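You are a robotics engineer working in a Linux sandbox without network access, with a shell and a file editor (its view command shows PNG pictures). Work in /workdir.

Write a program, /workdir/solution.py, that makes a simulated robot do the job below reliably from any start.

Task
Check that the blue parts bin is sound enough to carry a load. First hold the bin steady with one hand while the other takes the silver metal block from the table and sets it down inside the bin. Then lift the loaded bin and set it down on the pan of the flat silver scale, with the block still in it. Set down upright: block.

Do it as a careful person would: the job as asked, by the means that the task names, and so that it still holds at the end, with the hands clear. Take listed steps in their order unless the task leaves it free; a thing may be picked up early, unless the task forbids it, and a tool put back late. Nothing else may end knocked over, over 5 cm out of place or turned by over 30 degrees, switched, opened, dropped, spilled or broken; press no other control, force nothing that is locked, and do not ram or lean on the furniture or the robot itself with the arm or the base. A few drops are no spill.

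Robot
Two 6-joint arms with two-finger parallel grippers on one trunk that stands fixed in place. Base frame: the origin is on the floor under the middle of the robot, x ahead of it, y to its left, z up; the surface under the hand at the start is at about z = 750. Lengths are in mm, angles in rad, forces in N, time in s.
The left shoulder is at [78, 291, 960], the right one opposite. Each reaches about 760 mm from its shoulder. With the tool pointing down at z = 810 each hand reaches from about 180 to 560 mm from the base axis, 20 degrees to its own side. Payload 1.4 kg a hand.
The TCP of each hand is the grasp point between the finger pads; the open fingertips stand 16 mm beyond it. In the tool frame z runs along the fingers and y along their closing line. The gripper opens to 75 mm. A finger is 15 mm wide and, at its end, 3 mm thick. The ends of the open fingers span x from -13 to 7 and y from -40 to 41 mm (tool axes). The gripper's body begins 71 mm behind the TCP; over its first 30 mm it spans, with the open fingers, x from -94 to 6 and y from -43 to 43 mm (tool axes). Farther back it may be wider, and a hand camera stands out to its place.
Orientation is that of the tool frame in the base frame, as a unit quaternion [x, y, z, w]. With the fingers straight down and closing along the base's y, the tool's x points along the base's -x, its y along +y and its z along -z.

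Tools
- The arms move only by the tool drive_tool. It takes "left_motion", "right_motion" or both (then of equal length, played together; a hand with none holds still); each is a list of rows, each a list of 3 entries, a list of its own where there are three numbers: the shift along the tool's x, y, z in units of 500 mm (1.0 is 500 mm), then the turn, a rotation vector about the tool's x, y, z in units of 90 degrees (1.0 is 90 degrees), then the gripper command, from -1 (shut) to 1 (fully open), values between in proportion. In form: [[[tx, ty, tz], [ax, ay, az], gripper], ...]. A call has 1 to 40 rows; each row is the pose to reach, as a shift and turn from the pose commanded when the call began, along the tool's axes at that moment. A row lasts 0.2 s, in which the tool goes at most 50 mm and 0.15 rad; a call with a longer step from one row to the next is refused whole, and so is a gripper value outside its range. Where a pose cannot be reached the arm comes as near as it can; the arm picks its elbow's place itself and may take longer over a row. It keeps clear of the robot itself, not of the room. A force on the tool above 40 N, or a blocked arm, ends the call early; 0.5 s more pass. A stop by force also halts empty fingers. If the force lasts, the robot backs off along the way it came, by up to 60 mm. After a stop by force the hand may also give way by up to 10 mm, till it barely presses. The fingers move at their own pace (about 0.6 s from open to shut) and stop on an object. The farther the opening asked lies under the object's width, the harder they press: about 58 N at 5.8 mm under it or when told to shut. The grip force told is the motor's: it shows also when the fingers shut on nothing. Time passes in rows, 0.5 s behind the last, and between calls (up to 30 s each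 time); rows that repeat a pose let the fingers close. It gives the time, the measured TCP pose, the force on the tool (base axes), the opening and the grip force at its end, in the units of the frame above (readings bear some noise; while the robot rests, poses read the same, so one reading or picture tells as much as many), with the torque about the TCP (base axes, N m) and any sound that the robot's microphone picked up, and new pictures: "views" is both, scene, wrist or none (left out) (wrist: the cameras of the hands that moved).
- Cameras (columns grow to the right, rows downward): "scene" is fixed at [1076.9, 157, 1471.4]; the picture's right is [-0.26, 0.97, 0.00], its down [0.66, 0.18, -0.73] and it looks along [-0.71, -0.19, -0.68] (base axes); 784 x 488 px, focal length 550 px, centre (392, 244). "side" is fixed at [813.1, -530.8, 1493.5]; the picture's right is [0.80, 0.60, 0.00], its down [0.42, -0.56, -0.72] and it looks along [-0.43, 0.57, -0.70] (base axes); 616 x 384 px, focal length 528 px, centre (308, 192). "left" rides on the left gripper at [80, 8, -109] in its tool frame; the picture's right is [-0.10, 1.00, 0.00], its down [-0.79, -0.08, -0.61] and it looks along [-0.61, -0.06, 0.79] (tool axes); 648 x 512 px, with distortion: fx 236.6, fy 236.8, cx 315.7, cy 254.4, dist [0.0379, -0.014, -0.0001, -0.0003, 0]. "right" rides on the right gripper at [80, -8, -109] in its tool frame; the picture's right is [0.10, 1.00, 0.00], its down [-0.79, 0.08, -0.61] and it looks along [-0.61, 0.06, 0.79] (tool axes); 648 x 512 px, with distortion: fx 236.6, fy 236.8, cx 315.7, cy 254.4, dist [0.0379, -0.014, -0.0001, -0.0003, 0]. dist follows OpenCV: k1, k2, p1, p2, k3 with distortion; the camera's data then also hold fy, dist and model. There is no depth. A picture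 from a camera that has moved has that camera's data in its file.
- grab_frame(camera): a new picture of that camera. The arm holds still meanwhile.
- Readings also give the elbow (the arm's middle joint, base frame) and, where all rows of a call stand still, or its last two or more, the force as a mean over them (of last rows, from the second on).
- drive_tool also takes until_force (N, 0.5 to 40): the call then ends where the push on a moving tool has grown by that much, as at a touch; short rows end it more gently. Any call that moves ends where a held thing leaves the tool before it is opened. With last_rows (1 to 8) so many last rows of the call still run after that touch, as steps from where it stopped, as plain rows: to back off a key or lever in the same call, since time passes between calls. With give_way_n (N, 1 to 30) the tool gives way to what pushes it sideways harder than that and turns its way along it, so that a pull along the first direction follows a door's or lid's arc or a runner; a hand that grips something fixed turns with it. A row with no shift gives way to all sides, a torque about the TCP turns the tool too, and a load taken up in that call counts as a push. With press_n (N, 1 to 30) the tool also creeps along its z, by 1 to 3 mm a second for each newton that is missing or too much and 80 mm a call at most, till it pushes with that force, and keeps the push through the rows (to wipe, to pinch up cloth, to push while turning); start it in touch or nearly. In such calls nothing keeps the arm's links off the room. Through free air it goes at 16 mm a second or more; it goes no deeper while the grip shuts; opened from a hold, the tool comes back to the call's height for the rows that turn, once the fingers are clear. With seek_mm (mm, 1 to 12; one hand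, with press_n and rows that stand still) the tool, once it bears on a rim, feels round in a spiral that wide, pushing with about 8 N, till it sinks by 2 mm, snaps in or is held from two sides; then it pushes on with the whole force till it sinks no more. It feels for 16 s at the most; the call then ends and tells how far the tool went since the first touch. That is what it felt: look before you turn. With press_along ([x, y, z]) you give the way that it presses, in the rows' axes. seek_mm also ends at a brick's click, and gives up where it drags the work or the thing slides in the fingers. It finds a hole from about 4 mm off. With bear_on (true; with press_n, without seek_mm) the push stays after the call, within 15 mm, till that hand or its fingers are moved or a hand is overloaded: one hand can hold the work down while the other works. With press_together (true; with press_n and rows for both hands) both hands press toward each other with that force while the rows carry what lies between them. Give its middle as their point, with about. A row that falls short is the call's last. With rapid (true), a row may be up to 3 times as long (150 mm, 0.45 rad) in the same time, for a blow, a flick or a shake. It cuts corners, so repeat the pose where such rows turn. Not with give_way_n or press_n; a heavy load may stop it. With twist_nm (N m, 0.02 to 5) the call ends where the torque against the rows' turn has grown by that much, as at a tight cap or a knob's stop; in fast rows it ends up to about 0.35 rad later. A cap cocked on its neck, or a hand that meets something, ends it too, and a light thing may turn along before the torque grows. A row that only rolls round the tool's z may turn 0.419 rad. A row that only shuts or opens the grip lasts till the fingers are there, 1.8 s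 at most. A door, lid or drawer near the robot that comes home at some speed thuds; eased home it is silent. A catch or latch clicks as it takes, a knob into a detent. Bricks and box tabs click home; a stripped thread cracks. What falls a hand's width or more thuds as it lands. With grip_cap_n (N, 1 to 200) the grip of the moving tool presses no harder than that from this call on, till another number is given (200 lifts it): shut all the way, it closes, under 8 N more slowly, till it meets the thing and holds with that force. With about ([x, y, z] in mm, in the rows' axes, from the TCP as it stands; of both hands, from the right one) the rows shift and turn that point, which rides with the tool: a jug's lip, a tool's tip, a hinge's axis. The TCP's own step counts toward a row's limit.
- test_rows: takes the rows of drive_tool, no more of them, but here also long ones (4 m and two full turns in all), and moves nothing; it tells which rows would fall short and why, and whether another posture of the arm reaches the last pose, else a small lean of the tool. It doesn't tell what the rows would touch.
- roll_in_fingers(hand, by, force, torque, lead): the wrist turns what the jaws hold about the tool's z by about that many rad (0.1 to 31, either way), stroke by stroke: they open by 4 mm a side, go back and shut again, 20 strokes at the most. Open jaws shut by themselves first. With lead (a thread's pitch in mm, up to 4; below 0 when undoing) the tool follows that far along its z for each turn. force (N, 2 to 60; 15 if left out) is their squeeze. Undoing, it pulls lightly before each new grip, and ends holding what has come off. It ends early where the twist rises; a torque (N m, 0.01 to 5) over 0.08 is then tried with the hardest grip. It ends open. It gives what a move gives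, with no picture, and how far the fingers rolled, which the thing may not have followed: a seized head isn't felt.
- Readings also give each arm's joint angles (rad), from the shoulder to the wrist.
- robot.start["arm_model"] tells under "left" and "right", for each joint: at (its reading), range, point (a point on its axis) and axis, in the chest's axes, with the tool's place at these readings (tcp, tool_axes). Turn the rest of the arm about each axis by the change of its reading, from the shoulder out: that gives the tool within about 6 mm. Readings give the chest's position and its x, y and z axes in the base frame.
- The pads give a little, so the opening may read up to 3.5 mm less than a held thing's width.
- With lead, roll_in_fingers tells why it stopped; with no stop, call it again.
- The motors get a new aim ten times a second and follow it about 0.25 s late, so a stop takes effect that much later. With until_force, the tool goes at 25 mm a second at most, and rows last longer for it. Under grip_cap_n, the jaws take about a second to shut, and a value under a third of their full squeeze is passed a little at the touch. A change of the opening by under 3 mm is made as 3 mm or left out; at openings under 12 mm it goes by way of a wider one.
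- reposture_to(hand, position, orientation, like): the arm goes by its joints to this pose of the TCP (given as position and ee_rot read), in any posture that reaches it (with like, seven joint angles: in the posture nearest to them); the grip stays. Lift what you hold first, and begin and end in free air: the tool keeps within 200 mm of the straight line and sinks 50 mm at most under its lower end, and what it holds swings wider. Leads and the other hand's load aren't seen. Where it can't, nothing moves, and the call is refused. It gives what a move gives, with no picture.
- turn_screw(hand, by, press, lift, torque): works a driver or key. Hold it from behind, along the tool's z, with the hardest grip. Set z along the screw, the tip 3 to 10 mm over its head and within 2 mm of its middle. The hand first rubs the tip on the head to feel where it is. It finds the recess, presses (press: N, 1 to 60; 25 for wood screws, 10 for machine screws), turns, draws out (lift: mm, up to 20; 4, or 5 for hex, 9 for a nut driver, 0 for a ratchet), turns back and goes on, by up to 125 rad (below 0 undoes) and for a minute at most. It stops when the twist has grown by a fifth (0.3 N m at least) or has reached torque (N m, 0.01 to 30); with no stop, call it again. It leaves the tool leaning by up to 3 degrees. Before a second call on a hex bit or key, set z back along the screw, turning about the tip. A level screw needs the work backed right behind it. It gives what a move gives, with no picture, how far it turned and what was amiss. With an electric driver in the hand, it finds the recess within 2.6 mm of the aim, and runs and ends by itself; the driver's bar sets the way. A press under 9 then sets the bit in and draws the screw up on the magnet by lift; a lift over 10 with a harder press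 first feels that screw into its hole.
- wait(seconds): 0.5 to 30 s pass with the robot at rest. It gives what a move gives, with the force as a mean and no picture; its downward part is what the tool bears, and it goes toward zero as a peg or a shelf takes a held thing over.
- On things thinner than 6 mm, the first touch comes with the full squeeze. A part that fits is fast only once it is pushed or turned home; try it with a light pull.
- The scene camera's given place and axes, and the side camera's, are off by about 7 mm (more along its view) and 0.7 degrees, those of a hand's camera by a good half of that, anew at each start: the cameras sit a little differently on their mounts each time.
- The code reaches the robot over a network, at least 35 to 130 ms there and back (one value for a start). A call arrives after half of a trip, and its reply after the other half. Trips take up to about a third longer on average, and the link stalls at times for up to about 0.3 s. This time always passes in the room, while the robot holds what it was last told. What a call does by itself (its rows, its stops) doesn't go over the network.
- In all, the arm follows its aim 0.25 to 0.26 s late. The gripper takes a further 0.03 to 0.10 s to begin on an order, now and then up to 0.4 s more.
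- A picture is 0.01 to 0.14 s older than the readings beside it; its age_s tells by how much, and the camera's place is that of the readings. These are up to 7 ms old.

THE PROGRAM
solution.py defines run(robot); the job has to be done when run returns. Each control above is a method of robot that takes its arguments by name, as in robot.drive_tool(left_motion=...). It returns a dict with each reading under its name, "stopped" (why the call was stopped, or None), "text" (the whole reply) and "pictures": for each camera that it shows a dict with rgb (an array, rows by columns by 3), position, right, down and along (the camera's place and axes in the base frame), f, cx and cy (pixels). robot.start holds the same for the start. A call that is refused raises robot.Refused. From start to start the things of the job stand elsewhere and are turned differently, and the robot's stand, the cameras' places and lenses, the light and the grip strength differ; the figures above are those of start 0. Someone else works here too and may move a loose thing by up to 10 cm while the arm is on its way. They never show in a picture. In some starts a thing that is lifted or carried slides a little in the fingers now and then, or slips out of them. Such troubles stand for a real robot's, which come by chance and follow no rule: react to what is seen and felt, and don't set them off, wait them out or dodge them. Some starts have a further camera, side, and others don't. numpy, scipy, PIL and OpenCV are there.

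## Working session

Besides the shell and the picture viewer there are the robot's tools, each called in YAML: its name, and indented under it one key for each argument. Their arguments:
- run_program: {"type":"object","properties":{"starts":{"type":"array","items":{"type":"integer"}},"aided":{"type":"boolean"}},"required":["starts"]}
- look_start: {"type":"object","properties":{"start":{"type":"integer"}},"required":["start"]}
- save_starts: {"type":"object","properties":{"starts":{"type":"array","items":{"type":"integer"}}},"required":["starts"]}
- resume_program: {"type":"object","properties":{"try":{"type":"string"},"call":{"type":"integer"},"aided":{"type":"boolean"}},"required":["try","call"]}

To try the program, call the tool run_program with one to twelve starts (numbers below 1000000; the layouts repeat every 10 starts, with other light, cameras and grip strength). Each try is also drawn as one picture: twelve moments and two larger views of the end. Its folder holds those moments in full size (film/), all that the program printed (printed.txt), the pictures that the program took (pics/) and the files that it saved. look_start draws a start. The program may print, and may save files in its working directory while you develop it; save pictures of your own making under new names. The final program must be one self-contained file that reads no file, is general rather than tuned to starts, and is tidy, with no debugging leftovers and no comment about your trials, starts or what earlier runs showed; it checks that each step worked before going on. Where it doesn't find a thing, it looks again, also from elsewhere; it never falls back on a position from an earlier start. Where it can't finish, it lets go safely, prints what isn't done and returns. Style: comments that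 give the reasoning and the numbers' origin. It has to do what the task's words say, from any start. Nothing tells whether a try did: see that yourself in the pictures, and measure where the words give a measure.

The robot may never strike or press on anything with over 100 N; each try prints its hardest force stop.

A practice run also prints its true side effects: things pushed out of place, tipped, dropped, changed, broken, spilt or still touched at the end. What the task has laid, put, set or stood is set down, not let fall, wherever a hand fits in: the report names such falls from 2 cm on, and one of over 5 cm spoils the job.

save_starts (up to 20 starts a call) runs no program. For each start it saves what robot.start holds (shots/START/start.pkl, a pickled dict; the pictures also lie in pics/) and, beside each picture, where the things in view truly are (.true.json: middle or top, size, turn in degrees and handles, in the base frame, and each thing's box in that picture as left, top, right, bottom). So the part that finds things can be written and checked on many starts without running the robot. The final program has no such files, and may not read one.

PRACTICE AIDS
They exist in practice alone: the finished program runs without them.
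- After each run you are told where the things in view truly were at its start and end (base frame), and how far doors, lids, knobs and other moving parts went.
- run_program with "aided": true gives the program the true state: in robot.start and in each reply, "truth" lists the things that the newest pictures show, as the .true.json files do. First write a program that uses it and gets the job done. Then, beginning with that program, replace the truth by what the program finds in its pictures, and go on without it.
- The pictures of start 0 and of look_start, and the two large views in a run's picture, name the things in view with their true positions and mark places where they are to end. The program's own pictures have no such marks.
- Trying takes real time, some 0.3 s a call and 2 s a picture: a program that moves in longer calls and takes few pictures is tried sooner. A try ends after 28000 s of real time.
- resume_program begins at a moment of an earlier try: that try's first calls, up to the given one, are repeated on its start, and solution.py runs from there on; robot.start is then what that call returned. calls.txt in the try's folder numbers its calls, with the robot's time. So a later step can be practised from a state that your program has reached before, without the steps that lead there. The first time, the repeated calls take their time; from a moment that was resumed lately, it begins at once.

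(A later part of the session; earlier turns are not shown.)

```bash
cd /workdir && sed -n 1581,1980p solution.py
```

```text
    def survey(self):
        """Look where the three things are. Tells whether the bin stands level."""
        for name, see in (("bin", self.see_footing), ("scale", self.see_scale)):
            if not self.seek(name, see):
                raise Trouble(f"the {name} is not to be seen")
        if lean_of(self.bin) > 3.2 * DEG and self.block is not None:  # 18 mm under one corner tip it by 3.9 degrees
            return False
        self.note("bin", self.rested(self.bin))
        before = self.block
        found = self.seek("block", self.make_out_block)
        if not found:
            if before is not None:  # it may have toppled, and lean on the bin or be hidden by it
                self.top_known = False
                self.make_room()
            raise Trouble("the block was not to be seen")
        if abs(self.block[1][:, 2] @ (UP if before is None else before[1][:, 2])) < 0.8:
            self.top_known = False
        if not self.top_known:
            self.find_top(found)
        self.loaded = self.loaded and self.block_stands_in_bin()
        return True

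    def bare_test(self, *harmless):
        """A test of points on the table: are they seen to be bare now, or by a harmless thing (pose, half sizes)?"""
        views = self.cameras.views(*self.free_arms)

        def is_bare(points):
            off_scale = ground_distance(self.scale, points, SCALE) > 0  # in a glare its plate looks like the table
            bare = shows_table(views, points) & off_scale
            for pose, half in harmless:
                bare |= box_distance(to_local(pose, points)[..., :len(half)], 0, half) < 25
            return bare

        return is_bare

    def watch_block(self, arm):
        """See how the block sits in the fingers: it may have turned about the pads, or slid down."""
        view = self.cameras.view(arm.hand)
        view.leeway = KNOWN  # only the block's place in the hand is in question
        guesses = [[shifted(arm.held_turned(angle * DEG), -drop * UP) for drop in (0, 10, 20) for angle in angles]
                   for angles in ([0], [-12, 12])]
        straight, turned = (follow(BLOCK_SHAPE, [view], poses, spread(5, 3 * DEG)) for poses in guesses)
        # The fingers hide so many edges that a turned block may fit better by chance, by up to 0.1.
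        found = turned if turned.score > straight.score + 0.12 else straight
        if found.score > 0.45:
            arm.grip = compose(inverse(found.pose), arm.pose)

    def watch_rim(self, arm):
        """Over the bin, see by its outline where the hand is: the new posture and the load have changed its error."""
        view = self.cameras.view(arm.hand)
        view.hide(to_world(arm.held_pose, np.outer([-25, 0, 25], UP)), np.full(3, 30.0))
        found = follow(BIN_SHAPE, [view], [self.bin], KNOWN)
        if found.score > 0.6:  # false fits find about half of the edges at most
            block = compose(corrected(arm.read, found.views[0].error, arm.read[0]), inverse(arm.grip))
            arm.error = arm.error + np.r_[block[0] - arm.held_pose[0], 0, 0, 0]  # so few edges tell the turn poorly

    def watch_bin(self):
        """See how the carried bin hangs: the hand bends under it, and the wall may turn between the pads."""
        arm = self.holder
        guesses = [arm.held_turned(angle * DEG) for angle in (0, -12, 12)]
        found = follow(BIN_SHAPE, self.cameras.views(*self.free_arms), guesses, spread(12, 5 * DEG))
        if found.score > 0.45:
            arm.grip = compose(inverse(found.pose), arm.pose)
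        self.note("bin", arm.held_pose)

    # ---- small steps

    def travel(self, arm, goal):
        route = plan_route(arm.hand, arm.pose, goal, self.room(arm, block=True), arm.asked_opening)
        if route is None:
            raise Trouble(f"the {arm.hand} hand has no free way")
        for pose in route:
            arm.move(pose, FREE)

    def park(self, arm):
        if arm is not None and differ(arm.pose, PARK[arm.hand], 40, 10 * DEG):
            arm.asked_opening = FULL_OPENING
            self.travel(arm, PARK[arm.hand])
            arm.set_aim(arm.aim)

    def approach(self, arm, name, grip, opening):
        """Bring the tool to this pose on the bin or the block. The hand looks twice on its way, and goes by that."""
        middle, rises = (BIN_HEIGHT / 2 * UP, (130, WALL_RISE)) if name == "bin" else (0, (130, 55))
        thing, arm.asked_opening, seen = getattr(self, name), opening, False
        self.failed.append((arm.hand, compose(thing, grip)))  # till it has worked
        if name == "block" and self.inside_bin(thing[0]):
            rises = (190, 130)  # still over the rim
        for rise, next_rise in zip(rises, (rises[1], 0)):
            room = self.room(arm, block=name == "bin")
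            look = plan_look(arm.hand, compose(thing, grip), thing[0] + middle, rise, next_rise, room, opening)
            if rise == rises[0]:
                self.travel(arm, look)
            else:
                arm.move(look, CAREFUL)
            found, before = self.see_bin([arm]) if name == "bin" else self.see_same_block([arm]), thing
            if not found.score:
                raise Trouble(f"the {name} is out of sight")
            seen = seen or any(view.camera == arm.hand for view in found.views)
            thing = self.cameras.adopt(found)
            self.note(name, thing)
            if differ(thing, before, 30, 12 * DEG):
                self.failed.pop()  # no fault of the grip
                raise Trouble(f"the {name} is not where it was")
            look = compose(thing, compose(inverse(before), look))
        if not seen:
            raise Trouble(f"the {arm.hand} hand does not see the {name}")
        tool = compose(thing, grip)
        if gap(arm.pose, look)[0] > 8:
            arm.move(look, GENTLE)
        arm.move(tool, GENTLE)
        # The hand's height is the least sure: its body may come to rest on the bin's rim, or a fingertip on the table.
        # Pressing on would only drag things. A finger that has landed on top of the thing is 30 mm short.
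        short = arm.pose[0][2] - tool[0][2]
        tool = shifted(tool, max(short - 3, 0) * UP)
        if short < 18:
            arm.settle(tool, (4.5, 2 * DEG), tries=2)
        if short >= 18 or differ(arm.pose, tool, 15, 8 * DEG):
            raise Trouble(f"something keeps the {arm.hand} hand from the {name}")

    def take(self, arm, name, grip, opening, widths):
        """Grip the bin or the block, and check that the fingers end between these widths."""
        self.approach(arm, name, grip, opening)
        grip = compose(inverse(getattr(self, name)), arm.pose)
        arm.set_opening(0)
        if not widths[0] < arm.opening < widths[1]:
            arm.set_opening(opening)
            raise Trouble(f"the {arm.hand} hand did not get hold of the {name}")
        arm.grip, self.troubles, self.failed = grip, 0, []

    def bring(self, arm, pose, speed, within=(6, 2 * DEG)):
        """Take the held thing to a pose, making up for the arm's sag.

        Under the bin, friction holds the arm up to 20 mm high or low, by the way its joints
        turn. So the bin goes in steps of 15 mm, each of which makes up for the last.
        """
        count = int(way_length(arm.held_pose, pose) / 15) + 1 if arm is self.holder else 1
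        for step in zip(*between(arm.held_pose, pose, np.arange(1, count + 1) / count)):
            arm.move(compose(step, arm.grip), speed, lead=True)
        arm.settle(compose(pose, arm.grip), within)

    def set_down(self, arm, pose, leeway=15):
        """Lower the held thing from just over a pose till it rests there, at most leeway higher."""
        origin, arm.refuge = arm.refuge, pose  # should anything go wrong from here on, this is the nearest place
        arm.drive(arm.aim_for(compose(pose, arm.grip), lead=True), GENTLE / 2)
        # Now the lead that bore the weight is given up. The aim ends 10 mm too low, more than
        # the height can be wrong by; so soft an arm presses with a few newtons then.
        arm.move(compose(shifted(pose, -10 * UP), arm.grip), GENTLE)
        if arm.held_pose[0][2] > pose[0][2] + leeway and arm is not self.holder:
            self.watch_block(arm)  # it may have slid down in the fingers since the last look
        if arm.held_pose[0][2] > pose[0][2] + leeway:
            arm.refuge = origin
            raise Trouble(f"what the {arm.hand} hand holds does not get down to its place")
        arm.refuge = None
        self.note("bin" if arm is self.holder else "block", pose)

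    def let_go(self, arm):
        """Open the fingers if they are on something, rise till they are over the bin's rim, and park."""
        arm.grip = arm.refuge = None
        if arm is self.holder:
            self.holder = None
        if arm.asked_opening == 0 and arm.opening > 1:
            arm.set_opening(WALL_OPENING if arm.opening < BLOCK[0] else LOOSE_OPENING)
        clear = (TABLE_Z if self.bin is None else self.bin[0][2]) + BIN_HEIGHT - WALL_DEPTH + WALL_RISE
        if arm.pose[0][2] < clear:
            arm.move(at_height(arm.pose, clear), CAREFUL)
        self.park(arm)

    # ---- large steps

    def hold_bin(self, hand, grip):
        arm = self.arms[hand]
        if self.holder is not None:
            self.let_go(self.holder)
        self.park(self.arms[OTHER[hand]])
        self.take(arm, "bin", grip, WALL_OPENING, (1.5, 5.5))
        self.holder = arm
        # Shutting may have drawn the bin to the fingers by some mm.
        self.note("bin", self.cameras.adopt(self.see_bin(self.free_arms)) or self.bin)
        arm.grip = compose(inverse(self.bin), arm.pose)

    def hold_for_carrying(self):
        """Keep the grip on the bin if it reaches the pan, else take one that does."""
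        arm = self.holder
        if arm is not None and np.isfinite(plan_goal(arm.hand, arm.grip, self.bin, self.scale)[0]):
            return
        hand, grip = plan_carry(self.bin, self.block, self.scale, self.failed)
        if hand is None:
            raise Trouble("no grip carries the bin to the pan")
        self.hold_bin(hand, grip)

    def move_block(self, arm, hold, spot):
        """Take the block by this hold and set it down at spot."""
        self.take(arm, "block", hold, BLOCK_OPENING, (32, 40))
        arm.refuge = self.block
        for pose in block_way(self.block, spot, self.bin):
            self.bring(arm, pose, CAREFUL)
            self.watch_block(arm)
        if self.inside_bin(spot[0]):
            self.watch_rim(arm)
            arm.settle(compose(pose, arm.grip), (6, 3 * DEG))
        tool = compose(spot, arm.grip)
        if np.min(self.room(arm).check_lift(arm.hand, tool[0][None], tool[1][None], LOOSE_OPENING, 60)) < 0:
            raise Trouble("the block has slid too far in the fingers")
        if self.holder is not None and self.holder.has_lost_it:
            raise Trouble("the bin is no longer held")
        self.bring(arm, shifted(spot, 14 * UP), CAREFUL, (6, 1.5 * DEG))
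        self.set_down(arm, spot)
        self.loaded = self.block_stands_in_bin()
        self.let_go(arm)

    def load_block(self):
        """The next step towards a block that stands in the bin."""
        held_before = self.holder is not None
        if not held_before:
            _, hand, grip = plan_hold(self.bin, self.block, self.scale, self.failed)
            if hand is not None:
                self.hold_bin(hand, grip)
        if self.holder is not None:
            arm, = self.free_arms
            _, hold, spot = plan_loading(arm.hand, self.block, self.bin, self.holder.grip, self.room(arm))
            if hold is not None:
                return self.move_block(arm, hold, spot)
        if held_before and plan_hold(self.bin, self.block, self.scale, self.failed)[0] < DETOUR_COST:
            self.let_go(self.holder)  # another grip on the bin will do
        elif not self.clear_block():
            if not self.block_stands_in_bin():
                return self.make_room()
            print("The block fell into the bin and stands there; no hand fits in to set it down anew.")
            self.loaded = True

    def clear_block(self):
        """Take a block that is not upright, or can't be loaded from there, to a better place; False if no hand can."""
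        for arm in self.free_arms:
            self.park(arm)
        is_bare = self.bare_test((self.block, BLOCK + 5))
        if self.wipe_block(is_bare):
            return True
        loader = loader_for(self.scale)
        plans = [(*plan_clearing(arm.hand, loader, self.block, self.bin, self.room(arm, is_bare=is_bare)), arm)
                 for arm in self.free_arms]
        _, hold, spot, arm = min(plans, key=lambda plan: plan[0])
        if hold is not None and (not is_upright(self.block) or gap(spot, self.block)[0] > 45):
            self.move_block(arm, hold, spot)
            return True
        if self.holder is None:
            return False
        self.let_go(self.holder)
        return self.clear_block()

    def wipe_block(self, is_bare):
        """Draw out a block that lies so near the trunk that a finger hardly fits behind it. Tells whether it did."""
        rooms = {arm: self.room(arm, is_bare=is_bare) for arm in self.free_arms}
        picks = [cost for arm in rooms for cost, _ in plan_picks(arm.hand, self.block, self.room(arm))]
        cramped = box_distance(self.block[0], *TRUNK_BOXES[0]) < 75 and min(picks, default=np.inf) > 3
        if not (cramped and is_lying(self.block)):
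            return False
        cost, touch, stroke, arm = min(((*plan_wipe(arm.hand, self.block, room), arm) for arm, room in rooms.items()),
                                       key=lambda plan: plan[0])
        if not np.isfinite(cost):
            return False
        self.approach(arm, "block", touch, 0)
        before = self.block
        arm.wipe(stroke, 10)  # a few times the block's weight, so that the fingertips take it along
        self.let_go(arm)
        if not self.seek("block", self.see_block) or not differ(self.block, before, 15, 20 * DEG):
            raise Trouble("the block did not come out from beside the trunk")
        return True

    def make_room(self):
        """Carry the bin to where it is less in the way of the block, or easier to load."""
        grips = [(cost + 2, hand, grip) for hand in OTHER
                 for cost, grip in plan_grips(hand, self.bin, self.block, self.failed)]
        if self.holder is not None:
            grips.append((0, self.holder.hand, self.holder.grip))
        hand, grip, goal = plan_shift(grips, self.bin, self.block, self.scale, self.bare_test((self.bin, BIN_TOP - 10)))
        if goal is None:
            raise Trouble("the block is out of reach or sight, and there is no better place for the bin")
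        if self.holder is None or grip is not self.holder.grip:
            self.hold_bin(hand, grip)
        self.carry_bin(lambda: goal)

    def pan_goal(self):
        """Where the held bin is to go; the scale is looked at again, as it may have been moved."""
        found = self.see_scale(self.free_arms)
        if found.score < SURE["scale"]:
            raise Trouble("the scale is not where it was")
        self.scale = found.pose
        cost, goal = plan_goal(self.holder.hand, self.holder.grip, self.bin, self.scale)
        if not np.isfinite(cost):
            raise Trouble("the pan is out of reach by this grip")
        return goal

    def carry_bin(self, goal_of):
        """Lift the held bin, carry it level and set it down at goal_of(), which is asked anew on the way."""
        arm, height = self.holder, TABLE_Z + CARRY_HEIGHT
        is_bare = self.bare_test((self.bin, BIN_TOP), (self.scale, SCALE))
        arm.refuge, here = self.bin, at_height(self.rested(self.bin), height)
        self.bring(arm, here, GENTLE)
        for _ in range(12):
            self.watch_bin()
            goal = goal_of()
            distance, angle = gap(here, at_height(goal, height))
            if distance < 12 and angle < 8 * DEG:
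                break
            if gap(self.bin, here)[1] > 4 * DEG:
                self.bring(arm, here, GENTLE, (8, 2 * DEG))
            here = plan_leg(arm.hand, arm.grip, here, goal, self.scale, is_bare)
            self.bring(arm, here, CAREFUL)
        for rise in (CARRY_HEIGHT - SCALE_HEIGHT - 10, 14, 14):
            self.bring(arm, shifted(goal, rise * UP), GENTLE, (4, 1.2 * DEG))
            self.watch_bin()
            if not differ(self.bin, shifted(goal, 14 * UP), 8, 2.5 * DEG):
                break
        self.set_down(arm, goal)
        self.bin_fell = False
        self.let_go(arm)

    def step(self):
        """Do what is due next. Tells whether the job was found done."""
        level = self.survey()
        if self.loaded and level and self.bin_on_pan() and self.holder is None and not self.bin_fell:
            return True
        if self.loaded:
            self.hold_for_carrying()
            self.carry_bin(self.pan_goal)
        elif level and self.bin[0][2] == TABLE_Z:
            self.load_block()
        else:  # on the scale only one hand would reach it
            self.make_room()
        return False

    # ---- after a trouble

    def note_slip(self, arm):
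        """What slipped out is to be looked for under the hand."""
        if arm is self.holder:
            self.note("bin", self.rested(arm.held_pose))
            self.bin_fell = True
        else:
            self.block, self.top_known, self.loaded = arm.held_pose, False, False
        arm.grip = arm.refuge = None

    def put_back(self, arm, right_here):
        """Set the held thing down where it was taken from, or right under where it is."""
        ends = arm.held_pose, arm.refuge
        if arm is self.holder:
            way = [at_height(pose, TABLE_Z + CARRY_HEIGHT) for pose in ends]
        else:
            way = block_way(*ends, self.bin)
        spot = arm.refuge
        if right_here or gap(*way)[0] < 30:
            way, spot = [], (np.r_[way[0][0][:2], spot[0][2]], spot[1])
        for pose in way:
            self.bring(arm, pose, GENTLE)
        if arm.held_pose[0][2] > spot[0][2] + 14:
            self.bring(arm, shifted(spot, 14 * UP), GENTLE)
        self.set_down(arm, spot, leeway=50 if right_here else 15)

    def regroup(self, keep_hold):
        """Put back what is still in the air and clear the hands; one that only steadies the bin may stay."""
        for attempt in range(5):
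            try:
                for arm in sorted(self.arms.values(), key=lambda arm: arm is self.holder):
                    if arm.has_lost_it:
                        self.note_slip(arm)
                    if arm.refuge is not None:
                        self.put_back(arm, right_here=attempt > 1)
                    elif keep_hold and arm is self.holder and arm.grip is not None:
                        continue
                    self.let_go(arm)
                return
            except Trouble as trouble:
                print(f"While clearing the hands: {trouble}.")

    def finish(self):
        """Tells whether the job got done."""
        for _ in range(ROUNDS):
            try:
                if self.step():
                    return True
            except Exception as trouble:  # nor must a computation that fails on some picture leave things in the air
                print(f"Trouble: {trouble}.")
                self.regroup(keep_hold=True)
                self.troubles += 1
                self.cameras.forget(fixed_too=self.troubles > 1)
                if self.troubles >= MOST_TROUBLES or any(arm.refuge for arm in self.arms.values()):
                    break
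        self.regroup(keep_hold=False)
        return False


def run(robot):
    job = Job(robot)
    if job.finish():
        print("Done: the bin stands on the scale's pan with the block upright in it.")
    elif job.loaded:
        print("Not done: the block stands in the bin, but the bin is not on the scale's pan.")
    else:
        print("Not done: the block does not stand in the bin, and the loaded bin is not on the scale's pan.")
```

run_program:
  starts: [160,161,162,163,164,165,166,167,168,169]

```text
start 160: the program ran to its end; ended at 129 s after 116 calls; force stops 0; side effects: none; picture: runs/057_start160/film.png
truly, at the start (base frame, mm): blue parts bin middle [491.0, -40.0, 812.0], turned -103.0 degrees; short test block middle [273.0, -115.0, 787.0], turned 56.0 degrees; cover bin top [491.0, -40.0, 754.0], turned -103.0 degrees; parts scale pan top [677.0, 143.0, 768.0], turned -135.0 degrees; usb stick middle [316.0, -340.0, 754.0], turned -65.0 degrees; speed dial middle [488.0, -350.0, 804.0], turned to 70.0 degrees (shut 0.0, open 70.0); probe button middle [517.0, -319.0, 798.0], slid to -0.0 (shut 0.0, open 3.0); down button middle [538.0, -293.0, 798.0], slid to -0.0 (shut 0.0, open 3.0); power switch middle [573.0, -264.0, 798.0], turned to 20.0 degrees (shut 0.0, open 20.0); cycle button middle [539.0, -337.0, 798.0], slid to -0.0 (shut 0.0, open 3.0); up button middle [560.0, -312.0, 798.0], slid to -0.0 (shut 0.0, open 3.0); emergency stop middle [534.0, -387.0, 815.0], slid to 0.0 (shut 0.0, open 7.0); jog box middle [558.0, -330.0, 773.0], turned -129.0 degrees; parts scale tare button middle [565.0, 177.0, 769.0], slid to -0.0 (shut 0.0, open 2.0)
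truly, at the end (base frame, mm): blue parts bin middle [679.0, 134.0, 830.0], turned -45.0 degrees; short test block middle [689.0, 123.0, 809.0], turned 104.0 degrees; cover bin top [679.0, 134.0, 772.0], turned -45.0 degrees; parts scale pan top [677.0, 143.0, 768.0], turned -135.0 degrees; usb stick middle [316.0, -340.0, 754.0], turned -65.0 degrees; speed dial middle [488.0, -350.0, 804.0], turned to 70.0 degrees (shut 0.0, open 70.0); probe button middle [517.0, -319.0, 798.0], slid to -0.0 (shut 0.0, open 3.0); emergency stop middle [534.0, -387.0, 815.0], slid to 0.0 (shut 0.0, open 7.0); down button middle [538.0, -293.0, 798.0], slid to -0.0 (shut 0.0, open 3.0); cycle button middle [539.0, -337.0, 798.0], slid to -0.0 (shut 0.0, open 3.0); up button middle [560.0, -312.0, 798.0], slid to -0.0 (shut 0.0, open 3.0); jog box middle [558.0, -330.0, 773.0], turned -129.0 degrees; power switch middle [573.0, -264.0, 798.0], turned to 20.0 degrees (shut 0.0, open 20.0); parts scale tare button middle [565.0, 177.0, 769.0], slid to -0.0 (shut 0.0, open 2.0); parts scale middle [665.0, 156.0, 759.0], turned -135.0 degrees
truly, parts that move: speed dial turns from 0 (shut) to 70 (open) degrees: 70 at the start, 70 to 70 on the way, 70 at the end; probe button slides from 0 (shut) to 3 (open) mm: -0 at the start, -0 to -0 on the way, -0 at the end; down button slides from 0 (shut) to 3 (open) mm: -0 at the start, -0 to -0 on the way, -0 at the end; power switch turns from 0 (shut) to 20 (open) degrees: 20 at the start, 20 to 20 on the way, 20 at the end; cycle button slides from 0 (shut) to 3 (open) mm: -0 at the start, -0 to -0 on the way, -0 at the end; up button slides from 0 (shut) to 3 (open) mm: -0 at the start, -0 to -0 on the way, -0 at the end; emergency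 stop slides from 0 (shut) to 7 (open) mm: 0 at the start, 0 to 0 on the way, 0 at the end; parts scale tare button slides from 0 (shut) to 2 (open) mm: -0 at the start, -0 to -0 on the way, -0 at the end
Done: the bin stands on the scale's pan with the block upright in it.

start 161: the program ran to its end; ended at 126 s after 113 calls; force stops 0; side effects: none; picture: runs/057_start161/film.png
truly, at the start (base frame, mm): blue parts bin middle [523.0, 33.0, 812.0], turned 21.0 degrees; short test block middle [269.0, -54.0, 787.0], turned -87.0 degrees; cover bin top [523.0, 33.0, 754.0], turned 21.0 degrees; parts scale pan top [677.0, 214.0, 768.0], turned -135.0 degrees; usb stick middle [316.0, -269.0, 754.0], turned -65.0 degrees; speed dial middle [488.0, -279.0, 804.0], turned to 70.0 degrees (shut 0.0, open 70.0); probe button middle [517.0, -248.0, 798.0], slid to -0.0 (shut 0.0, open 3.0); down button middle [538.0, -223.0, 798.0], slid to -0.0 (shut 0.0, open 3.0); power switch middle [573.0, -194.0, 798.0], turned to 20.0 degrees (shut 0.0, open 20.0); cycle button middle [539.0, -267.0, 798.0], slid to -0.0 (shut 0.0, open 3.0); up button middle [560.0, -241.0, 798.0], slid to -0.0 (shut 0.0, open 3.0); emergency stop middle [534.0, -317.0, 815.0], slid to 0.0 (shut 0.0, open 7.0); jog box middle [558.0, -260.0, 773.0], turned -129.0 degrees; parts scale tare button middle [565.0, 248.0, 769.0], slid to -0.0 (shut 0.0, open 2.0)
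truly, at the end (base frame, mm): blue parts bin middle [695.0, 221.0, 830.0], turned 22.0 degrees; short test block middle [724.0, 159.0, 809.0], turned -156.0 degrees; cover bin top [695.0, 221.0, 772.0], turned 22.0 degrees; parts scale pan top [677.0, 214.0, 768.0], turned -135.0 degrees; speed dial middle [488.0, -279.0, 804.0], turned to 70.0 degrees (shut 0.0, open 70.0); usb stick middle [316.0, -269.0, 754.0], turned -65.0 degrees; emergency stop middle [534.0, -317.0, 815.0], slid to 0.0 (shut 0.0, open 7.0); probe button middle [517.0, -248.0, 798.0], slid to -0.0 (shut 0.0, open 3.0); cycle button middle [539.0, -267.0, 798.0], slid to -0.0 (shut 0.0, open 3.0); down button middle [538.0, -223.0, 798.0], slid to -0.0 (shut 0.0, open 3.0); up button middle [560.0, -241.0, 798.0], slid to -0.0 (shut 0.0, open 3.0); jog box middle [558.0, -260.0, 773.0], turned -129.0 degrees; power switch middle [573.0, -194.0, 798.0], turned to 20.0 degrees (shut 0.0, open 20.0); parts scale tare button middle [565.0, 248.0, 769.0], slid to -0.0 (shut 0.0, open 2.0); parts scale middle [665.0, 226.0, 759.0], turned -135.0 degrees
truly, parts that move: speed dial turns from 0 (shut) to 70 (open) degrees: 70 at the start, 70 to 70 on the way, 70 at the end; probe button slides from 0 (shut) to 3 (open) mm: -0 at the start, -0 to -0 on the way, -0 at the end; down button slides from 0 (shut) to 3 (open) mm: -0 at the start, -0 to -0 on the way, -0 at the end; power switch turns from 0 (shut) to 20 (open) degrees: 20 at the start, 20 to 20 on the way, 20 at the end; cycle button slides from 0 (shut) to 3 (open) mm: -0 at the start, -0 to -0 on the way, -0 at the end; up button slides from 0 (shut) to 3 (open) mm: -0 at the start, -0 to -0 on the way, -0 at the end; emergency stop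 slides from 0 (shut) to 7 (open) mm: 0 at the start, 0 to 0 on the way, 0 at the end; parts scale tare button slides from 0 (shut) to 2 (open) mm: -0 at the start, -0 to -0 on the way, -0 at the end
Done: the bin stands on the scale's pan with the block upright in it.

start 162: the program ran to its end; ended at 137 s after 130 calls; force stops 0; side effects: none; picture: runs/057_start162/film.png
truly, at the start (base frame, mm): blue parts bin middle [557.0, -27.0, 812.0], turned 28.0 degrees; short test block middle [474.0, -175.0, 787.0], turned -11.0 degrees; cover bin top [557.0, -27.0, 754.0], turned 28.0 degrees; parts scale pan top [713.0, 107.0, 768.0], turned -135.0 degrees; usb stick middle [352.0, -375.0, 754.0], turned -65.0 degrees; parts scale tare button middle [600.0, 142.0, 769.0], slid to -0.0 (shut 0.0, open 2.0); speed dial middle [523.0, -385.0, 804.0], turned to 70.0 degrees (shut 0.0, open 70.0); probe button middle [552.0, -354.0, 798.0], slid to -0.0 (shut 0.0, open 3.0); down button middle [573.0, -329.0, 798.0], slid to -0.0 (shut 0.0, open 3.0)
truly, at the end (base frame, mm): blue parts bin middle [736.0, 127.0, 830.0], turned 30.0 degrees; short test block middle [760.0, 91.0, 809.0], turned 29.0 degrees; parts scale pan top [713.0, 107.0, 768.0], turned -135.0 degrees; usb stick middle [352.0, -375.0, 754.0], turned -65.0 degrees; speed dial middle [523.0, -385.0, 804.0], turned to 70.0 degrees (shut 0.0, open 70.0); probe button middle [552.0, -354.0, 798.0], slid to -0.0 (shut 0.0, open 3.0); down button middle [573.0, -329.0, 798.0], slid to -0.0 (shut 0.0, open 3.0); emergency stop middle [569.0, -423.0, 815.0], slid to 0.0 (shut 0.0, open 7.0); cycle button middle [575.0, -373.0, 798.0], slid to -0.0 (shut 0.0, open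 3.0); up button middle [595.0, -347.0, 798.0], slid to -0.0 (shut 0.0, open 3.0); power switch middle [608.0, -300.0, 798.0], turned to 20.0 degrees (shut 0.0, open 20.0); jog box middle [593.0, -366.0, 773.0], turned -129.0 degrees; parts scale tare button middle [600.0, 142.0, 769.0], slid to -0.0 (shut 0.0, open 2.0)
truly, parts that move: parts scale tare button slides from 0 (shut) to 2 (open) mm: -0 at the start, -0 to -0 on the way, -0 at the end; speed dial turns from 0 (shut) to 70 (open) degrees: 70 at the start, 70 to 70 on the way, 70 at the end; probe button slides from 0 (shut) to 3 (open) mm: -0 at the start, -0 to -0 on the way, -0 at the end; down button slides from 0 (shut) to 3 (open) mm: -0 at the start, -0 to -0 on the way, -0 at the end; emergency stop slides from 0 (shut) to 7 (open) mm: 0 at the start, 0 to 0 on the way, 0 at the end; cycle button slides from 0 (shut) to 3 (open) mm: -0 at the start, -0 to -0 on the way, -0 at the end; up button slides from 0 (shut) to 3 (open) mm: -0 at the start, -0 to -0 on the way, -0 at the end; power switch turns from 0 (shut) to 20 (open) degrees: 20 at the start, 20 to 20 on the way, 20 at the end
Done: the bin stands on the scale's pan with the block upright in it.

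start 163: the program ran to its end; ended at 152 s after 144 calls; force stops 0; side effects: none; picture: runs/057_start163/film.png
truly, at the start (base frame, mm): blue parts bin middle [413.0, -61.0, 812.0], turned -160.0 degrees; short test block middle [228.0, -272.0, 787.0], turned 118.0 degrees; cover bin top [413.0, -61.0, 754.0], turned -160.0 degrees; parts scale pan top [677.0, 72.0, 768.0], turned -135.0 degrees; usb stick middle [316.0, -411.0, 754.0], turned -65.0 degrees; down button middle [538.0, -364.0, 798.0], slid to -0.0 (shut 0.0, open 3.0); probe button middle [517.0, -390.0, 798.0], slid to -0.0 (shut 0.0, open 3.0); speed dial middle [488.0, -421.0, 804.0], turned to 70.0 degrees (shut 0.0, open 70.0); power switch middle [573.0, -335.0, 798.0], turned to 20.0 degrees (shut 0.0, open 20.0); up button middle [560.0, -382.0, 798.0], slid to -0.0 (shut 0.0, open 3.0); cycle button middle [539.0, -408.0, 798.0], slid to -0.0 (shut 0.0, open 3.0); jog box middle [558.0, -401.0, 773.0], turned -129.0 degrees; emergency stop middle [534.0, -458.0, 815.0], slid to 0.0 (shut 0.0, open 7.0); parts scale tare button middle [565.0, 107.0, 769.0], slid to -0.0 (shut 0.0, open 2.0)
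truly, at the end (base frame, mm): blue parts bin middle [690.0, 75.0, 830.0], turned -162.0 degrees; short test block middle [690.0, 27.0, 809.0], turned -116.0 degrees; cover bin top [690.0, 75.0, 772.0], turned -162.0 degrees; parts scale pan top [677.0, 72.0, 768.0], turned -135.0 degrees; usb stick middle [316.0, -411.0, 754.0], turned -65.0 degrees; speed dial middle [488.0, -421.0, 804.0], turned to 70.0 degrees (shut 0.0, open 70.0); probe button middle [517.0, -390.0, 798.0], slid to -0.0 (shut 0.0, open 3.0); down button middle [538.0, -364.0, 798.0], slid to -0.0 (shut 0.0, open 3.0); cycle button middle [539.0, -408.0, 798.0], slid to -0.0 (shut 0.0, open 3.0); emergency stop middle [534.0, -458.0, 815.0], slid to 0.0 (shut 0.0, open 7.0); up button middle [560.0, -382.0, 798.0], slid to -0.0 (shut 0.0, open 3.0); power switch middle [573.0, -335.0, 798.0], turned to 20.0 degrees (shut 0.0, open 20.0); jog box middle [558.0, -401.0, 773.0], turned -129.0 degrees; parts scale tare button middle [565.0, 107.0, 769.0], slid to -0.0 (shut 0.0, open 2.0)
truly, parts that move: down button slides from 0 (shut) to 3 (open) mm: -0 at the start, -0 to -0 on the way, -0 at the end; probe button slides from 0 (shut) to 3 (open) mm: -0 at the start, -0 to -0 on the way, -0 at the end; speed dial turns from 0 (shut) to 70 (open) degrees: 70 at the start, 70 to 70 on the way, 70 at the end; power switch turns from 0 (shut) to 20 (open) degrees: 20 at the start, 20 to 20 on the way, 20 at the end; up button slides from 0 (shut) to 3 (open) mm: -0 at the start, -0 to -0 on the way, -0 at the end; cycle button slides from 0 (shut) to 3 (open) mm: -0 at the start, -0 to -0 on the way, -0 at the end; emergency stop slides from 0 (shut) to 7 (open) mm: 0 at the start, 0 to 0 on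 the way, 0 at the end; parts scale tare button slides from 0 (shut) to 2 (open) mm: -0 at the start, -0 to -0 on the way, -0 at the end
Trouble: the bin is not where it was.
Done: the bin stands on the scale's pan with the block upright in it.

start 164: the program ran to its end; ended at 111 s after 104 calls; force stops 0; side effects: none; picture: runs/057_start164/film.png
truly, at the start (base frame, mm): blue parts bin middle [491.0, -57.0, 812.0], turned 77.0 degrees; short test block middle [359.0, -187.0, 787.0], turned -56.0 degrees; cover bin top [491.0, -57.0, 754.0], turned 77.0 degrees; parts scale pan top [677.0, 143.0, 768.0], turned -135.0 degrees; parts scale tare button middle [565.0, 177.0, 769.0], slid to -0.0 (shut 0.0, open 2.0); usb stick middle [316.0, -340.0, 754.0], turned -65.0 degrees; speed dial middle [488.0, -350.0, 804.0], turned to 70.0 degrees (shut 0.0, open 70.0); probe button middle [517.0, -319.0, 798.0], slid to -0.0 (shut 0.0, open 3.0); down button middle [538.0, -293.0, 798.0], slid to -0.0 (shut 0.0, open 3.0); power switch middle [573.0, -264.0, 798.0], turned to 20.0 degrees (shut 0.0, open 20.0); cycle button middle [539.0, -337.0, 798.0], slid to -0.0 (shut 0.0, open 3.0); up button middle [560.0, -312.0, 798.0], slid to -0.0 (shut 0.0, open 3.0); emergency stop middle [534.0, -387.0, 815.0], slid to 0.0 (shut 0.0, open 7.0); jog box middle [558.0, -330.0, 773.0], turned -129.0 degrees; parts scale middle [665.0, 156.0, 759.0], turned -135.0 degrees
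truly, at the end (base frame, mm): blue parts bin middle [683.0, 134.0, 830.0], turned 133.0 degrees; short test block middle [708.0, 165.0, 809.0], turned 28.0 degrees; speed dial middle [488.0, -350.0, 804.0], turned to 70.0 degrees (shut 0.0, open 70.0); usb stick middle [316.0, -340.0, 754.0], turned -65.0 degrees; probe button middle [517.0, -319.0, 798.0], slid to -0.0 (shut 0.0, open 3.0); emergency stop middle [534.0, -387.0, 815.0], slid to 0.0 (shut 0.0, open 7.0); down button middle [538.0, -293.0, 798.0], slid to -0.0 (shut 0.0, open 3.0); cycle button middle [539.0, -337.0, 798.0], slid to -0.0 (shut 0.0, open 3.0); up button middle [560.0, -312.0, 798.0], slid to -0.0 (shut 0.0, open 3.0); jog box middle [558.0, -330.0, 773.0], turned -129.0 degrees; power switch middle [573.0, -264.0, 798.0], turned to 20.0 degrees (shut 0.0, open 20.0); parts scale tare button middle [565.0, 177.0, 769.0], slid to -0.0 (shut 0.0, open 2.0); parts scale middle [665.0, 156.0, 759.0], turned -135.0 degrees
truly, parts that move: parts scale tare button slides from 0 (shut) to 2 (open) mm: -0 at the start, -0 to -0 on the way, -0 at the end; speed dial turns from 0 (shut) to 70 (open) degrees: 70 at the start, 70 to 70 on the way, 70 at the end; probe button slides from 0 (shut) to 3 (open) mm: -0 at the start, -0 to -0 on the way, -0 at the end; down button slides from 0 (shut) to 3 (open) mm: -0 at the start, -0 to -0 on the way, -0 at the end; power switch turns from 0 (shut) to 20 (open) degrees: 20 at the start, 20 to 20 on the way, 20 at the end; cycle button slides from 0 (shut) to 3 (open) mm: -0 at the start, -0 to -0 on the way, -0 at the end; up button slides from 0 (shut) to 3 (open) mm: -0 at the start, -0 to -0 on the way, -0 at the end; emergency stop slides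 from 0 (shut) to 7 (open) mm: 0 at the start, 0 to 0 on the way, 0 at the end
Done: the bin stands on the scale's pan with the block upright in it.

start 165: the program ran to its end; ended at 280 s after 254 calls; force stops 0; side effects: none; picture: runs/057_start165/film.png
truly, at the start (base frame, mm): blue parts bin middle [438.0, -13.0, 812.0], turned -115.0 degrees; short test block middle [259.0, -96.0, 787.0], turned -86.0 degrees; cover bin top [438.0, -13.0, 754.0], turned -115.0 degrees; parts scale pan top [677.0, 143.0, 768.0], turned -135.0 degrees; usb stick middle [316.0, -340.0, 754.0], turned -65.0 degrees; speed dial middle [488.0, -350.0, 804.0], turned to 70.0 degrees (shut 0.0, open 70.0); probe button middle [517.0, -319.0, 798.0], slid to -0.0 (shut 0.0, open 3.0); parts scale tare button middle [565.0, 178.0, 769.0], slid to -0.0 (shut 0.0, open 2.0); down button middle [538.0, -293.0, 798.0], slid to -0.0 (shut 0.0, open 3.0); power switch middle [573.0, -264.0, 798.0], turned to 20.0 degrees (shut 0.0, open 20.0); cycle button middle [539.0, -337.0, 798.0], slid to -0.0 (shut 0.0, open 3.0); up button middle [560.0, -311.0, 798.0], slid to -0.0 (shut 0.0, open 3.0); jog box middle [558.0, -330.0, 773.0], turned -129.0 degrees; emergency stop middle [534.0, -387.0, 815.0], slid to 0.0 (shut 0.0, open 7.0); parts scale middle [665.0, 156.0, 759.0], turned -135.0 degrees
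truly, at the end (base frame, mm): blue parts bin middle [680.0, 138.0, 830.0], turned -42.0 degrees; short test block middle [711.0, 136.0, 809.0], turned -70.0 degrees; usb stick middle [316.0, -340.0, 754.0], turned -65.0 degrees; speed dial middle [488.0, -350.0, 804.0], turned to 70.0 degrees (shut 0.0, open 70.0); probe button middle [517.0, -319.0, 798.0], slid to -0.0 (shut 0.0, open 3.0); emergency stop middle [534.0, -387.0, 815.0], slid to 0.0 (shut 0.0, open 7.0); down button middle [538.0, -293.0, 798.0], slid to -0.0 (shut 0.0, open 3.0); cycle button middle [539.0, -337.0, 798.0], slid to -0.0 (shut 0.0, open 3.0); up button middle [560.0, -311.0, 798.0], slid to -0.0 (shut 0.0, open 3.0); jog box middle [558.0, -330.0, 773.0], turned -129.0 degrees; power switch middle [573.0, -264.0, 798.0], turned to 20.0 degrees (shut 0.0, open 20.0); parts scale middle [665.0, 156.0, 759.0], turned -135.0 degrees
truly, parts that move: speed dial turns from 0 (shut) to 70 (open) degrees: 70 at the start, 70 to 70 on the way, 70 at the end; probe button slides from 0 (shut) to 3 (open) mm: -0 at the start, -0 to -0 on the way, -0 at the end; parts scale tare button slides from 0 (shut) to 2 (open) mm: -0 at the start, -0 to -0 on the way, -0 at the end; down button slides from 0 (shut) to 3 (open) mm: -0 at the start, -0 to -0 on the way, -0 at the end; power switch turns from 0 (shut) to 20 (open) degrees: 20 at the start, 20 to 20 on the way, 20 at the end; cycle button slides from 0 (shut) to 3 (open) mm: -0 at the start, -0 to -0 on the way, -0 at the end; up button slides from 0 (shut) to 3 (open) mm: -0 at the start, -0 to -0 on the way, -0 at the end; emergency stop slides from 0 (shut) to 7 (open) mm: 0 at the start, 0 to 0 on the way, 0 at the end
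Trouble: it slipped out of the left hand.
Trouble: the left hand does not see the bin.
Trouble: the left hand does not see the bin.
Trouble: the left hand does not see the bin.
Trouble: the left hand does not see the bin.
Trouble: the left hand does not see the bin.
Trouble: the left hand does not see the bin.
Trouble: the left hand does not see the bin.
Trouble: the left hand does not see the bin.
Not done: the block stands in the bin, but the bin is not on the scale's pan.

start 166: the program ran to its end; ended at 124 s after 124 calls; force stops 0; side effects: none; picture: runs/057_start166/film.png
truly, at the start (base frame, mm): blue parts bin middle [467.0, 5.0, 812.0], turned 36.0 degrees; short test block middle [269.0, -102.0, 787.0], turned -166.0 degrees; cover bin top [467.0, 5.0, 754.0], turned 36.0 degrees; parts scale pan top [677.0, 143.0, 768.0], turned -135.0 degrees; usb stick middle [316.0, -340.0, 754.0], turned -65.0 degrees; speed dial middle [488.0, -350.0, 804.0], turned to 70.0 degrees (shut 0.0, open 70.0); probe button middle [517.0, -319.0, 798.0], slid to -0.0 (shut 0.0, open 3.0); down button middle [538.0, -293.0, 798.0], slid to -0.0 (shut 0.0, open 3.0); parts scale tare button middle [565.0, 178.0, 769.0], slid to -0.0 (shut 0.0, open 2.0); power switch middle [573.0, -264.0, 798.0], turned to 20.0 degrees (shut 0.0, open 20.0); cycle button middle [539.0, -337.0, 798.0], slid to -0.0 (shut 0.0, open 3.0); up button middle [560.0, -311.0, 798.0], slid to -0.0 (shut 0.0, open 3.0); jog box middle [558.0, -330.0, 773.0], turned -129.0 degrees; emergency stop middle [534.0, -387.0, 815.0], slid to 0.0 (shut 0.0, open 7.0); parts scale middle [665.0, 156.0, 759.0], turned -135.0 degrees
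truly, at the end (base frame, mm): blue parts bin middle [682.0, 138.0, 830.0], turned 136.0 degrees; short test block middle [707.0, 177.0, 809.0], turned -134.0 degrees; cover bin top [682.0, 138.0, 772.0], turned 136.0 degrees; parts scale pan top [677.0, 143.0, 768.0], turned -135.0 degrees; usb stick middle [316.0, -340.0, 754.0], turned -65.0 degrees; speed dial middle [488.0, -350.0, 804.0], turned to 70.0 degrees (shut 0.0, open 70.0); probe button middle [517.0, -319.0, 798.0], slid to -0.0 (shut 0.0, open 3.0); emergency stop middle [534.0, -387.0, 815.0], slid to 0.0 (shut 0.0, open 7.0); down button middle [538.0, -293.0, 798.0], slid to -0.0 (shut 0.0, open 3.0); cycle button middle [539.0, -337.0, 798.0], slid to -0.0 (shut 0.0, open 3.0); up button middle [560.0, -311.0, 798.0], slid to -0.0 (shut 0.0, open 3.0); jog box middle [558.0, -330.0, 773.0], turned -129.0 degrees; power switch middle [573.0, -264.0, 798.0], turned to 20.0 degrees (shut 0.0, open 20.0); parts scale tare button middle [565.0, 178.0, 769.0], slid to -0.0 (shut 0.0, open 2.0); parts scale middle [665.0, 156.0, 759.0], turned -135.0 degrees
truly, parts that move: speed dial turns from 0 (shut) to 70 (open) degrees: 70 at the start, 70 to 70 on the way, 70 at the end; probe button slides from 0 (shut) to 3 (open) mm: -0 at the start, -0 to -0 on the way, -0 at the end; down button slides from 0 (shut) to 3 (open) mm: -0 at the start, -0 to -0 on the way, -0 at the end; parts scale tare button slides from 0 (shut) to 2 (open) mm: -0 at the start, -0 to -0 on the way, -0 at the end; power switch turns from 0 (shut) to 20 (open) degrees: 20 at the start, 20 to 20 on the way, 20 at the end; cycle button slides from 0 (shut) to 3 (open) mm: -0 at the start, -0 to -0 on the way, -0 at the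 end; up button slides from 0 (shut) to 3 (open) mm: -0 at the start, -0 to -0 on the way, -0 at the end; emergency stop slides from 0 (shut) to 7 (open) mm: 0 at the start, 0 to 0 on the way, 0 at the end
Done: the bin stands on the scale's pan with the block upright in it.

start 167: the program ran to its end; ended at 115 s after 118 calls; force stops 0; side effects: none; picture: runs/057_start167/film.png
truly, at the start (base frame, mm): blue parts bin middle [440.0, -71.0, 812.0], turned -97.0 degrees; short test block middle [486.0, -202.0, 787.0], turned 49.0 degrees; cover bin top [440.0, -71.0, 754.0], turned -97.0 degrees; parts scale pan top [578.0, 180.0, 768.0], turned -90.0 degrees; parts scale tare button middle [474.0, 125.0, 769.0], slid to -0.0 (shut 0.0, open 2.0); parts scale middle [560.0, 180.0, 759.0], turned -90.0 degrees
truly, at the end (base frame, mm): blue parts bin middle [577.0, 178.0, 830.0], turned -138.0 degrees; short test block middle [605.0, 143.0, 809.0], turned 26.0 degrees; cover bin top [577.0, 178.0, 772.0], turned -138.0 degrees; parts scale pan top [578.0, 180.0, 768.0], turned -90.0 degrees; parts scale tare button middle [474.0, 125.0, 769.0], slid to -0.0 (shut 0.0, open 2.0); parts scale middle [560.0, 180.0, 759.0], turned -90.0 degrees; usb stick middle [664.0, -417.0, 754.0], turned -20.0 degrees
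truly, parts that move: parts scale tare button slides from 0 (shut) to 2 (open) mm: -0 at the start, -0 to -0 on the way, -0 at the end; power switch turns from 0 (shut) to 20 (open) degrees: 20 at the start, 20 to 20 on the way, 20 at the end; down button slides from 0 (shut) to 3 (open) mm: -0 at the start, -0 to -0 on the way, -0 at the end; probe button slides from 0 (shut) to 3 (open) mm: -0 at the start, -0 to -0 on the way, -0 at the end; speed dial turns from 0 (shut) to 70 (open) degrees: 70 at the start, 70 to 70 on the way, 70 at the end; up button slides from 0 (shut) to 3 (open) mm: -0 at the start, -0 to -0 on the way, -0 at the end; cycle button slides from 0 (shut) to 3 (open) mm: -0 at the start, -0 to -0 on the way, -0 at the end; emergency stop slides from 0 (shut) to 7 (open) mm: 0 at the start, 0 to 0 on the way, 0 at the end
Done: the bin stands on the scale's pan with the block upright in it.

start 168: the program ran to its end; ended at 121 s after 120 calls; force stops 0; side effects: none; picture: runs/057_start168/film.png
truly, at the start (base frame, mm): blue parts bin middle [445.0, -28.0, 812.0], turned -158.0 degrees; short test block middle [316.0, -151.0, 787.0], turned -83.0 degrees; cover bin top [445.0, -28.0, 754.0], turned -158.0 degrees; parts scale pan top [713.0, 107.0, 768.0], turned -135.0 degrees; usb stick middle [352.0, -375.0, 754.0], turned -65.0 degrees; down button middle [573.0, -329.0, 798.0], slid to -0.0 (shut 0.0, open 3.0); probe button middle [552.0, -354.0, 798.0], slid to -0.0 (shut 0.0, open 3.0); speed dial middle [523.0, -385.0, 804.0], turned to 70.0 degrees (shut 0.0, open 70.0); power switch middle [608.0, -300.0, 798.0], turned to 20.0 degrees (shut 0.0, open 20.0); up button middle [595.0, -347.0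, 798.0], slid to -0.0 (shut 0.0, open 3.0); cycle button middle [575.0, -373.0, 798.0], slid to -0.0 (shut 0.0, open 3.0); jog box middle [593.0, -366.0, 773.0], turned -129.0 degrees; emergency stop middle [569.0, -423.0, 815.0], slid to 0.0 (shut 0.0, open 7.0); parts scale tare button middle [600.0, 142.0, 769.0], slid to -0.0 (shut 0.0, open 2.0)
truly, at the end (base frame, mm): blue parts bin middle [721.0, 122.0, 830.0], turned -159.0 degrees; short test block middle [751.0, 108.0, 809.0], turned -161.0 degrees; cover bin top [721.0, 122.0, 772.0], turned -159.0 degrees; parts scale pan top [713.0, 107.0, 768.0], turned -135.0 degrees; usb stick middle [352.0, -375.0, 754.0], turned -65.0 degrees; speed dial middle [523.0, -385.0, 804.0], turned to 70.0 degrees (shut 0.0, open 70.0); probe button middle [552.0, -354.0, 798.0], slid to -0.0 (shut 0.0, open 3.0); down button middle [573.0, -329.0, 798.0], slid to -0.0 (shut 0.0, open 3.0); cycle button middle [575.0, -373.0, 798.0], slid to -0.0 (shut 0.0, open 3.0); emergency stop middle [569.0, -423.0, 815.0], slid to 0.0 (shut 0.0, open 7.0); up button middle [595.0, -347.0, 798.0], slid to -0.0 (shut 0.0, open 3.0); power switch middle [608.0, -300.0, 798.0], turned to 20.0 degrees (shut 0.0, open 20.0); jog box middle [593.0, -366.0, 773.0], turned -129.0 degrees; parts scale tare button middle [600.0, 142.0, 769.0], slid to -0.0 (shut 0.0, open 2.0)
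truly, parts that move: down button slides from 0 (shut) to 3 (open) mm: -0 at the start, -0 to -0 on the way, -0 at the end; probe button slides from 0 (shut) to 3 (open) mm: -0 at the start, -0 to -0 on the way, -0 at the end; speed dial turns from 0 (shut) to 70 (open) degrees: 70 at the start, 70 to 70 on the way, 70 at the end; power switch turns from 0 (shut) to 20 (open) degrees: 20 at the start, 20 to 20 on the way, 20 at the end; up button slides from 0 (shut) to 3 (open) mm: -0 at the start, -0 to -0 on the way, -0 at the end; cycle button slides from 0 (shut) to 3 (open) mm: -0 at the start, -0 to -0 on the way, -0 at the end; emergency stop slides from 0 (shut) to 7 (open) mm: 0 at the start, 0 to 0 on the way, 0 at the end; parts scale tare button slides from 0 (shut) to 2 (open) mm: -0 at the start, -0 to -0 on the way, -0 at the end
Done: the bin stands on the scale's pan with the block upright in it.

start 169: the program ran to its end; ended at 183 s after 154 calls; force stops 0; side effects: none; picture: runs/057_start169/film.png
truly, at the start (base frame, mm): blue parts bin middle [474.0, 4.0, 812.0], turned -132.0 degrees; short test block middle [313.0, -159.0, 787.0], turned -174.0 degrees; cover bin top [474.0, 4.0, 754.0], turned -132.0 degrees; parts scale pan top [677.0, 143.0, 768.0], turned -135.0 degrees; parts scale tare button middle [565.0, 177.0, 769.0], slid to -0.0 (shut 0.0, open 2.0); usb stick middle [316.0, -340.0, 754.0], turned -65.0 degrees; speed dial middle [488.0, -350.0, 804.0], turned to 70.0 degrees (shut 0.0, open 70.0); probe button middle [517.0, -319.0, 798.0], slid to -0.0 (shut 0.0, open 3.0); down button middle [538.0, -293.0, 798.0], slid to -0.0 (shut 0.0, open 3.0); power switch middle [573.0, -264.0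, 798.0], turned to 20.0 degrees (shut 0.0, open 20.0); cycle button middle [539.0, -337.0, 798.0], slid to -0.0 (shut 0.0, open 3.0); up button middle [560.0, -312.0, 798.0], slid to -0.0 (shut 0.0, open 3.0); parts scale middle [665.0, 156.0, 759.0], turned -135.0 degrees; jog box middle [558.0, -330.0, 773.0], turned -129.0 degrees; emergency stop middle [534.0, -387.0, 815.0], slid to 0.0 (shut 0.0, open 7.0)
truly, at the end (base frame, mm): blue parts bin middle [685.0, 142.0, 830.0], turned -167.0 degrees; short test block middle [693.0, 96.0, 809.0], turned 102.0 degrees; cover bin top [685.0, 142.0, 772.0], turned -167.0 degrees; parts scale pan top [677.0, 143.0, 768.0], turned -135.0 degrees; speed dial middle [488.0, -350.0, 804.0], turned to 70.0 degrees (shut 0.0, open 70.0); usb stick middle [316.0, -340.0, 754.0], turned -65.0 degrees; probe button middle [517.0, -319.0, 798.0], slid to -0.0 (shut 0.0, open 3.0); emergency stop middle [534.0, -387.0, 815.0], slid to 0.0 (shut 0.0, open 7.0); down button middle [538.0, -293.0, 798.0], slid to -0.0 (shut 0.0, open 3.0); cycle button middle [539.0, -337.0, 798.0], slid to -0.0 (shut 0.0, open 3.0); up button middle [560.0, -312.0, 798.0], slid to -0.0 (shut 0.0, open 3.0); power switch middle [573.0, -264.0, 798.0], turned to 20.0 degrees (shut 0.0, open 20.0); jog box middle [558.0, -330.0, 773.0], turned -129.0 degrees; parts scale tare button middle [565.0, 177.0, 769.0], slid to -0.0 (shut 0.0, open 2.0); parts scale middle [665.0, 156.0, 759.0], turned -135.0 degrees
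truly, parts that move: parts scale tare button slides from 0 (shut) to 2 (open) mm: -0 at the start, -0 to -0 on the way, -0 at the end; speed dial turns from 0 (shut) to 70 (open) degrees: 70 at the start, 70 to 70 on the way, 70 at the end; probe button slides from 0 (shut) to 3 (open) mm: -0 at the start, -0 to -0 on the way, -0 at the end; down button slides from 0 (shut) to 3 (open) mm: -0 at the start, -0 to -0 on the way, -0 at the end; power switch turns from 0 (shut) to 20 (open) degrees: 20 at the start, 20 to 20 on the way, 20 at the end; cycle button slides from 0 (shut) to 3 (open) mm: -0 at the start, -0 to -0 on the way, -0 at the end; up button slides from 0 (shut) to 3 (open) mm: -0 at the start, -0 to -0 on the way, -0 at the end; emergency stop slides from 0 (shut) to 7 (open) mm: 0 at the start, 0 to 0 on the way, 0 at the end
Trouble: it slipped out of the right hand.
Done: the bin stands on the scale's pan with the block upright in it.
```

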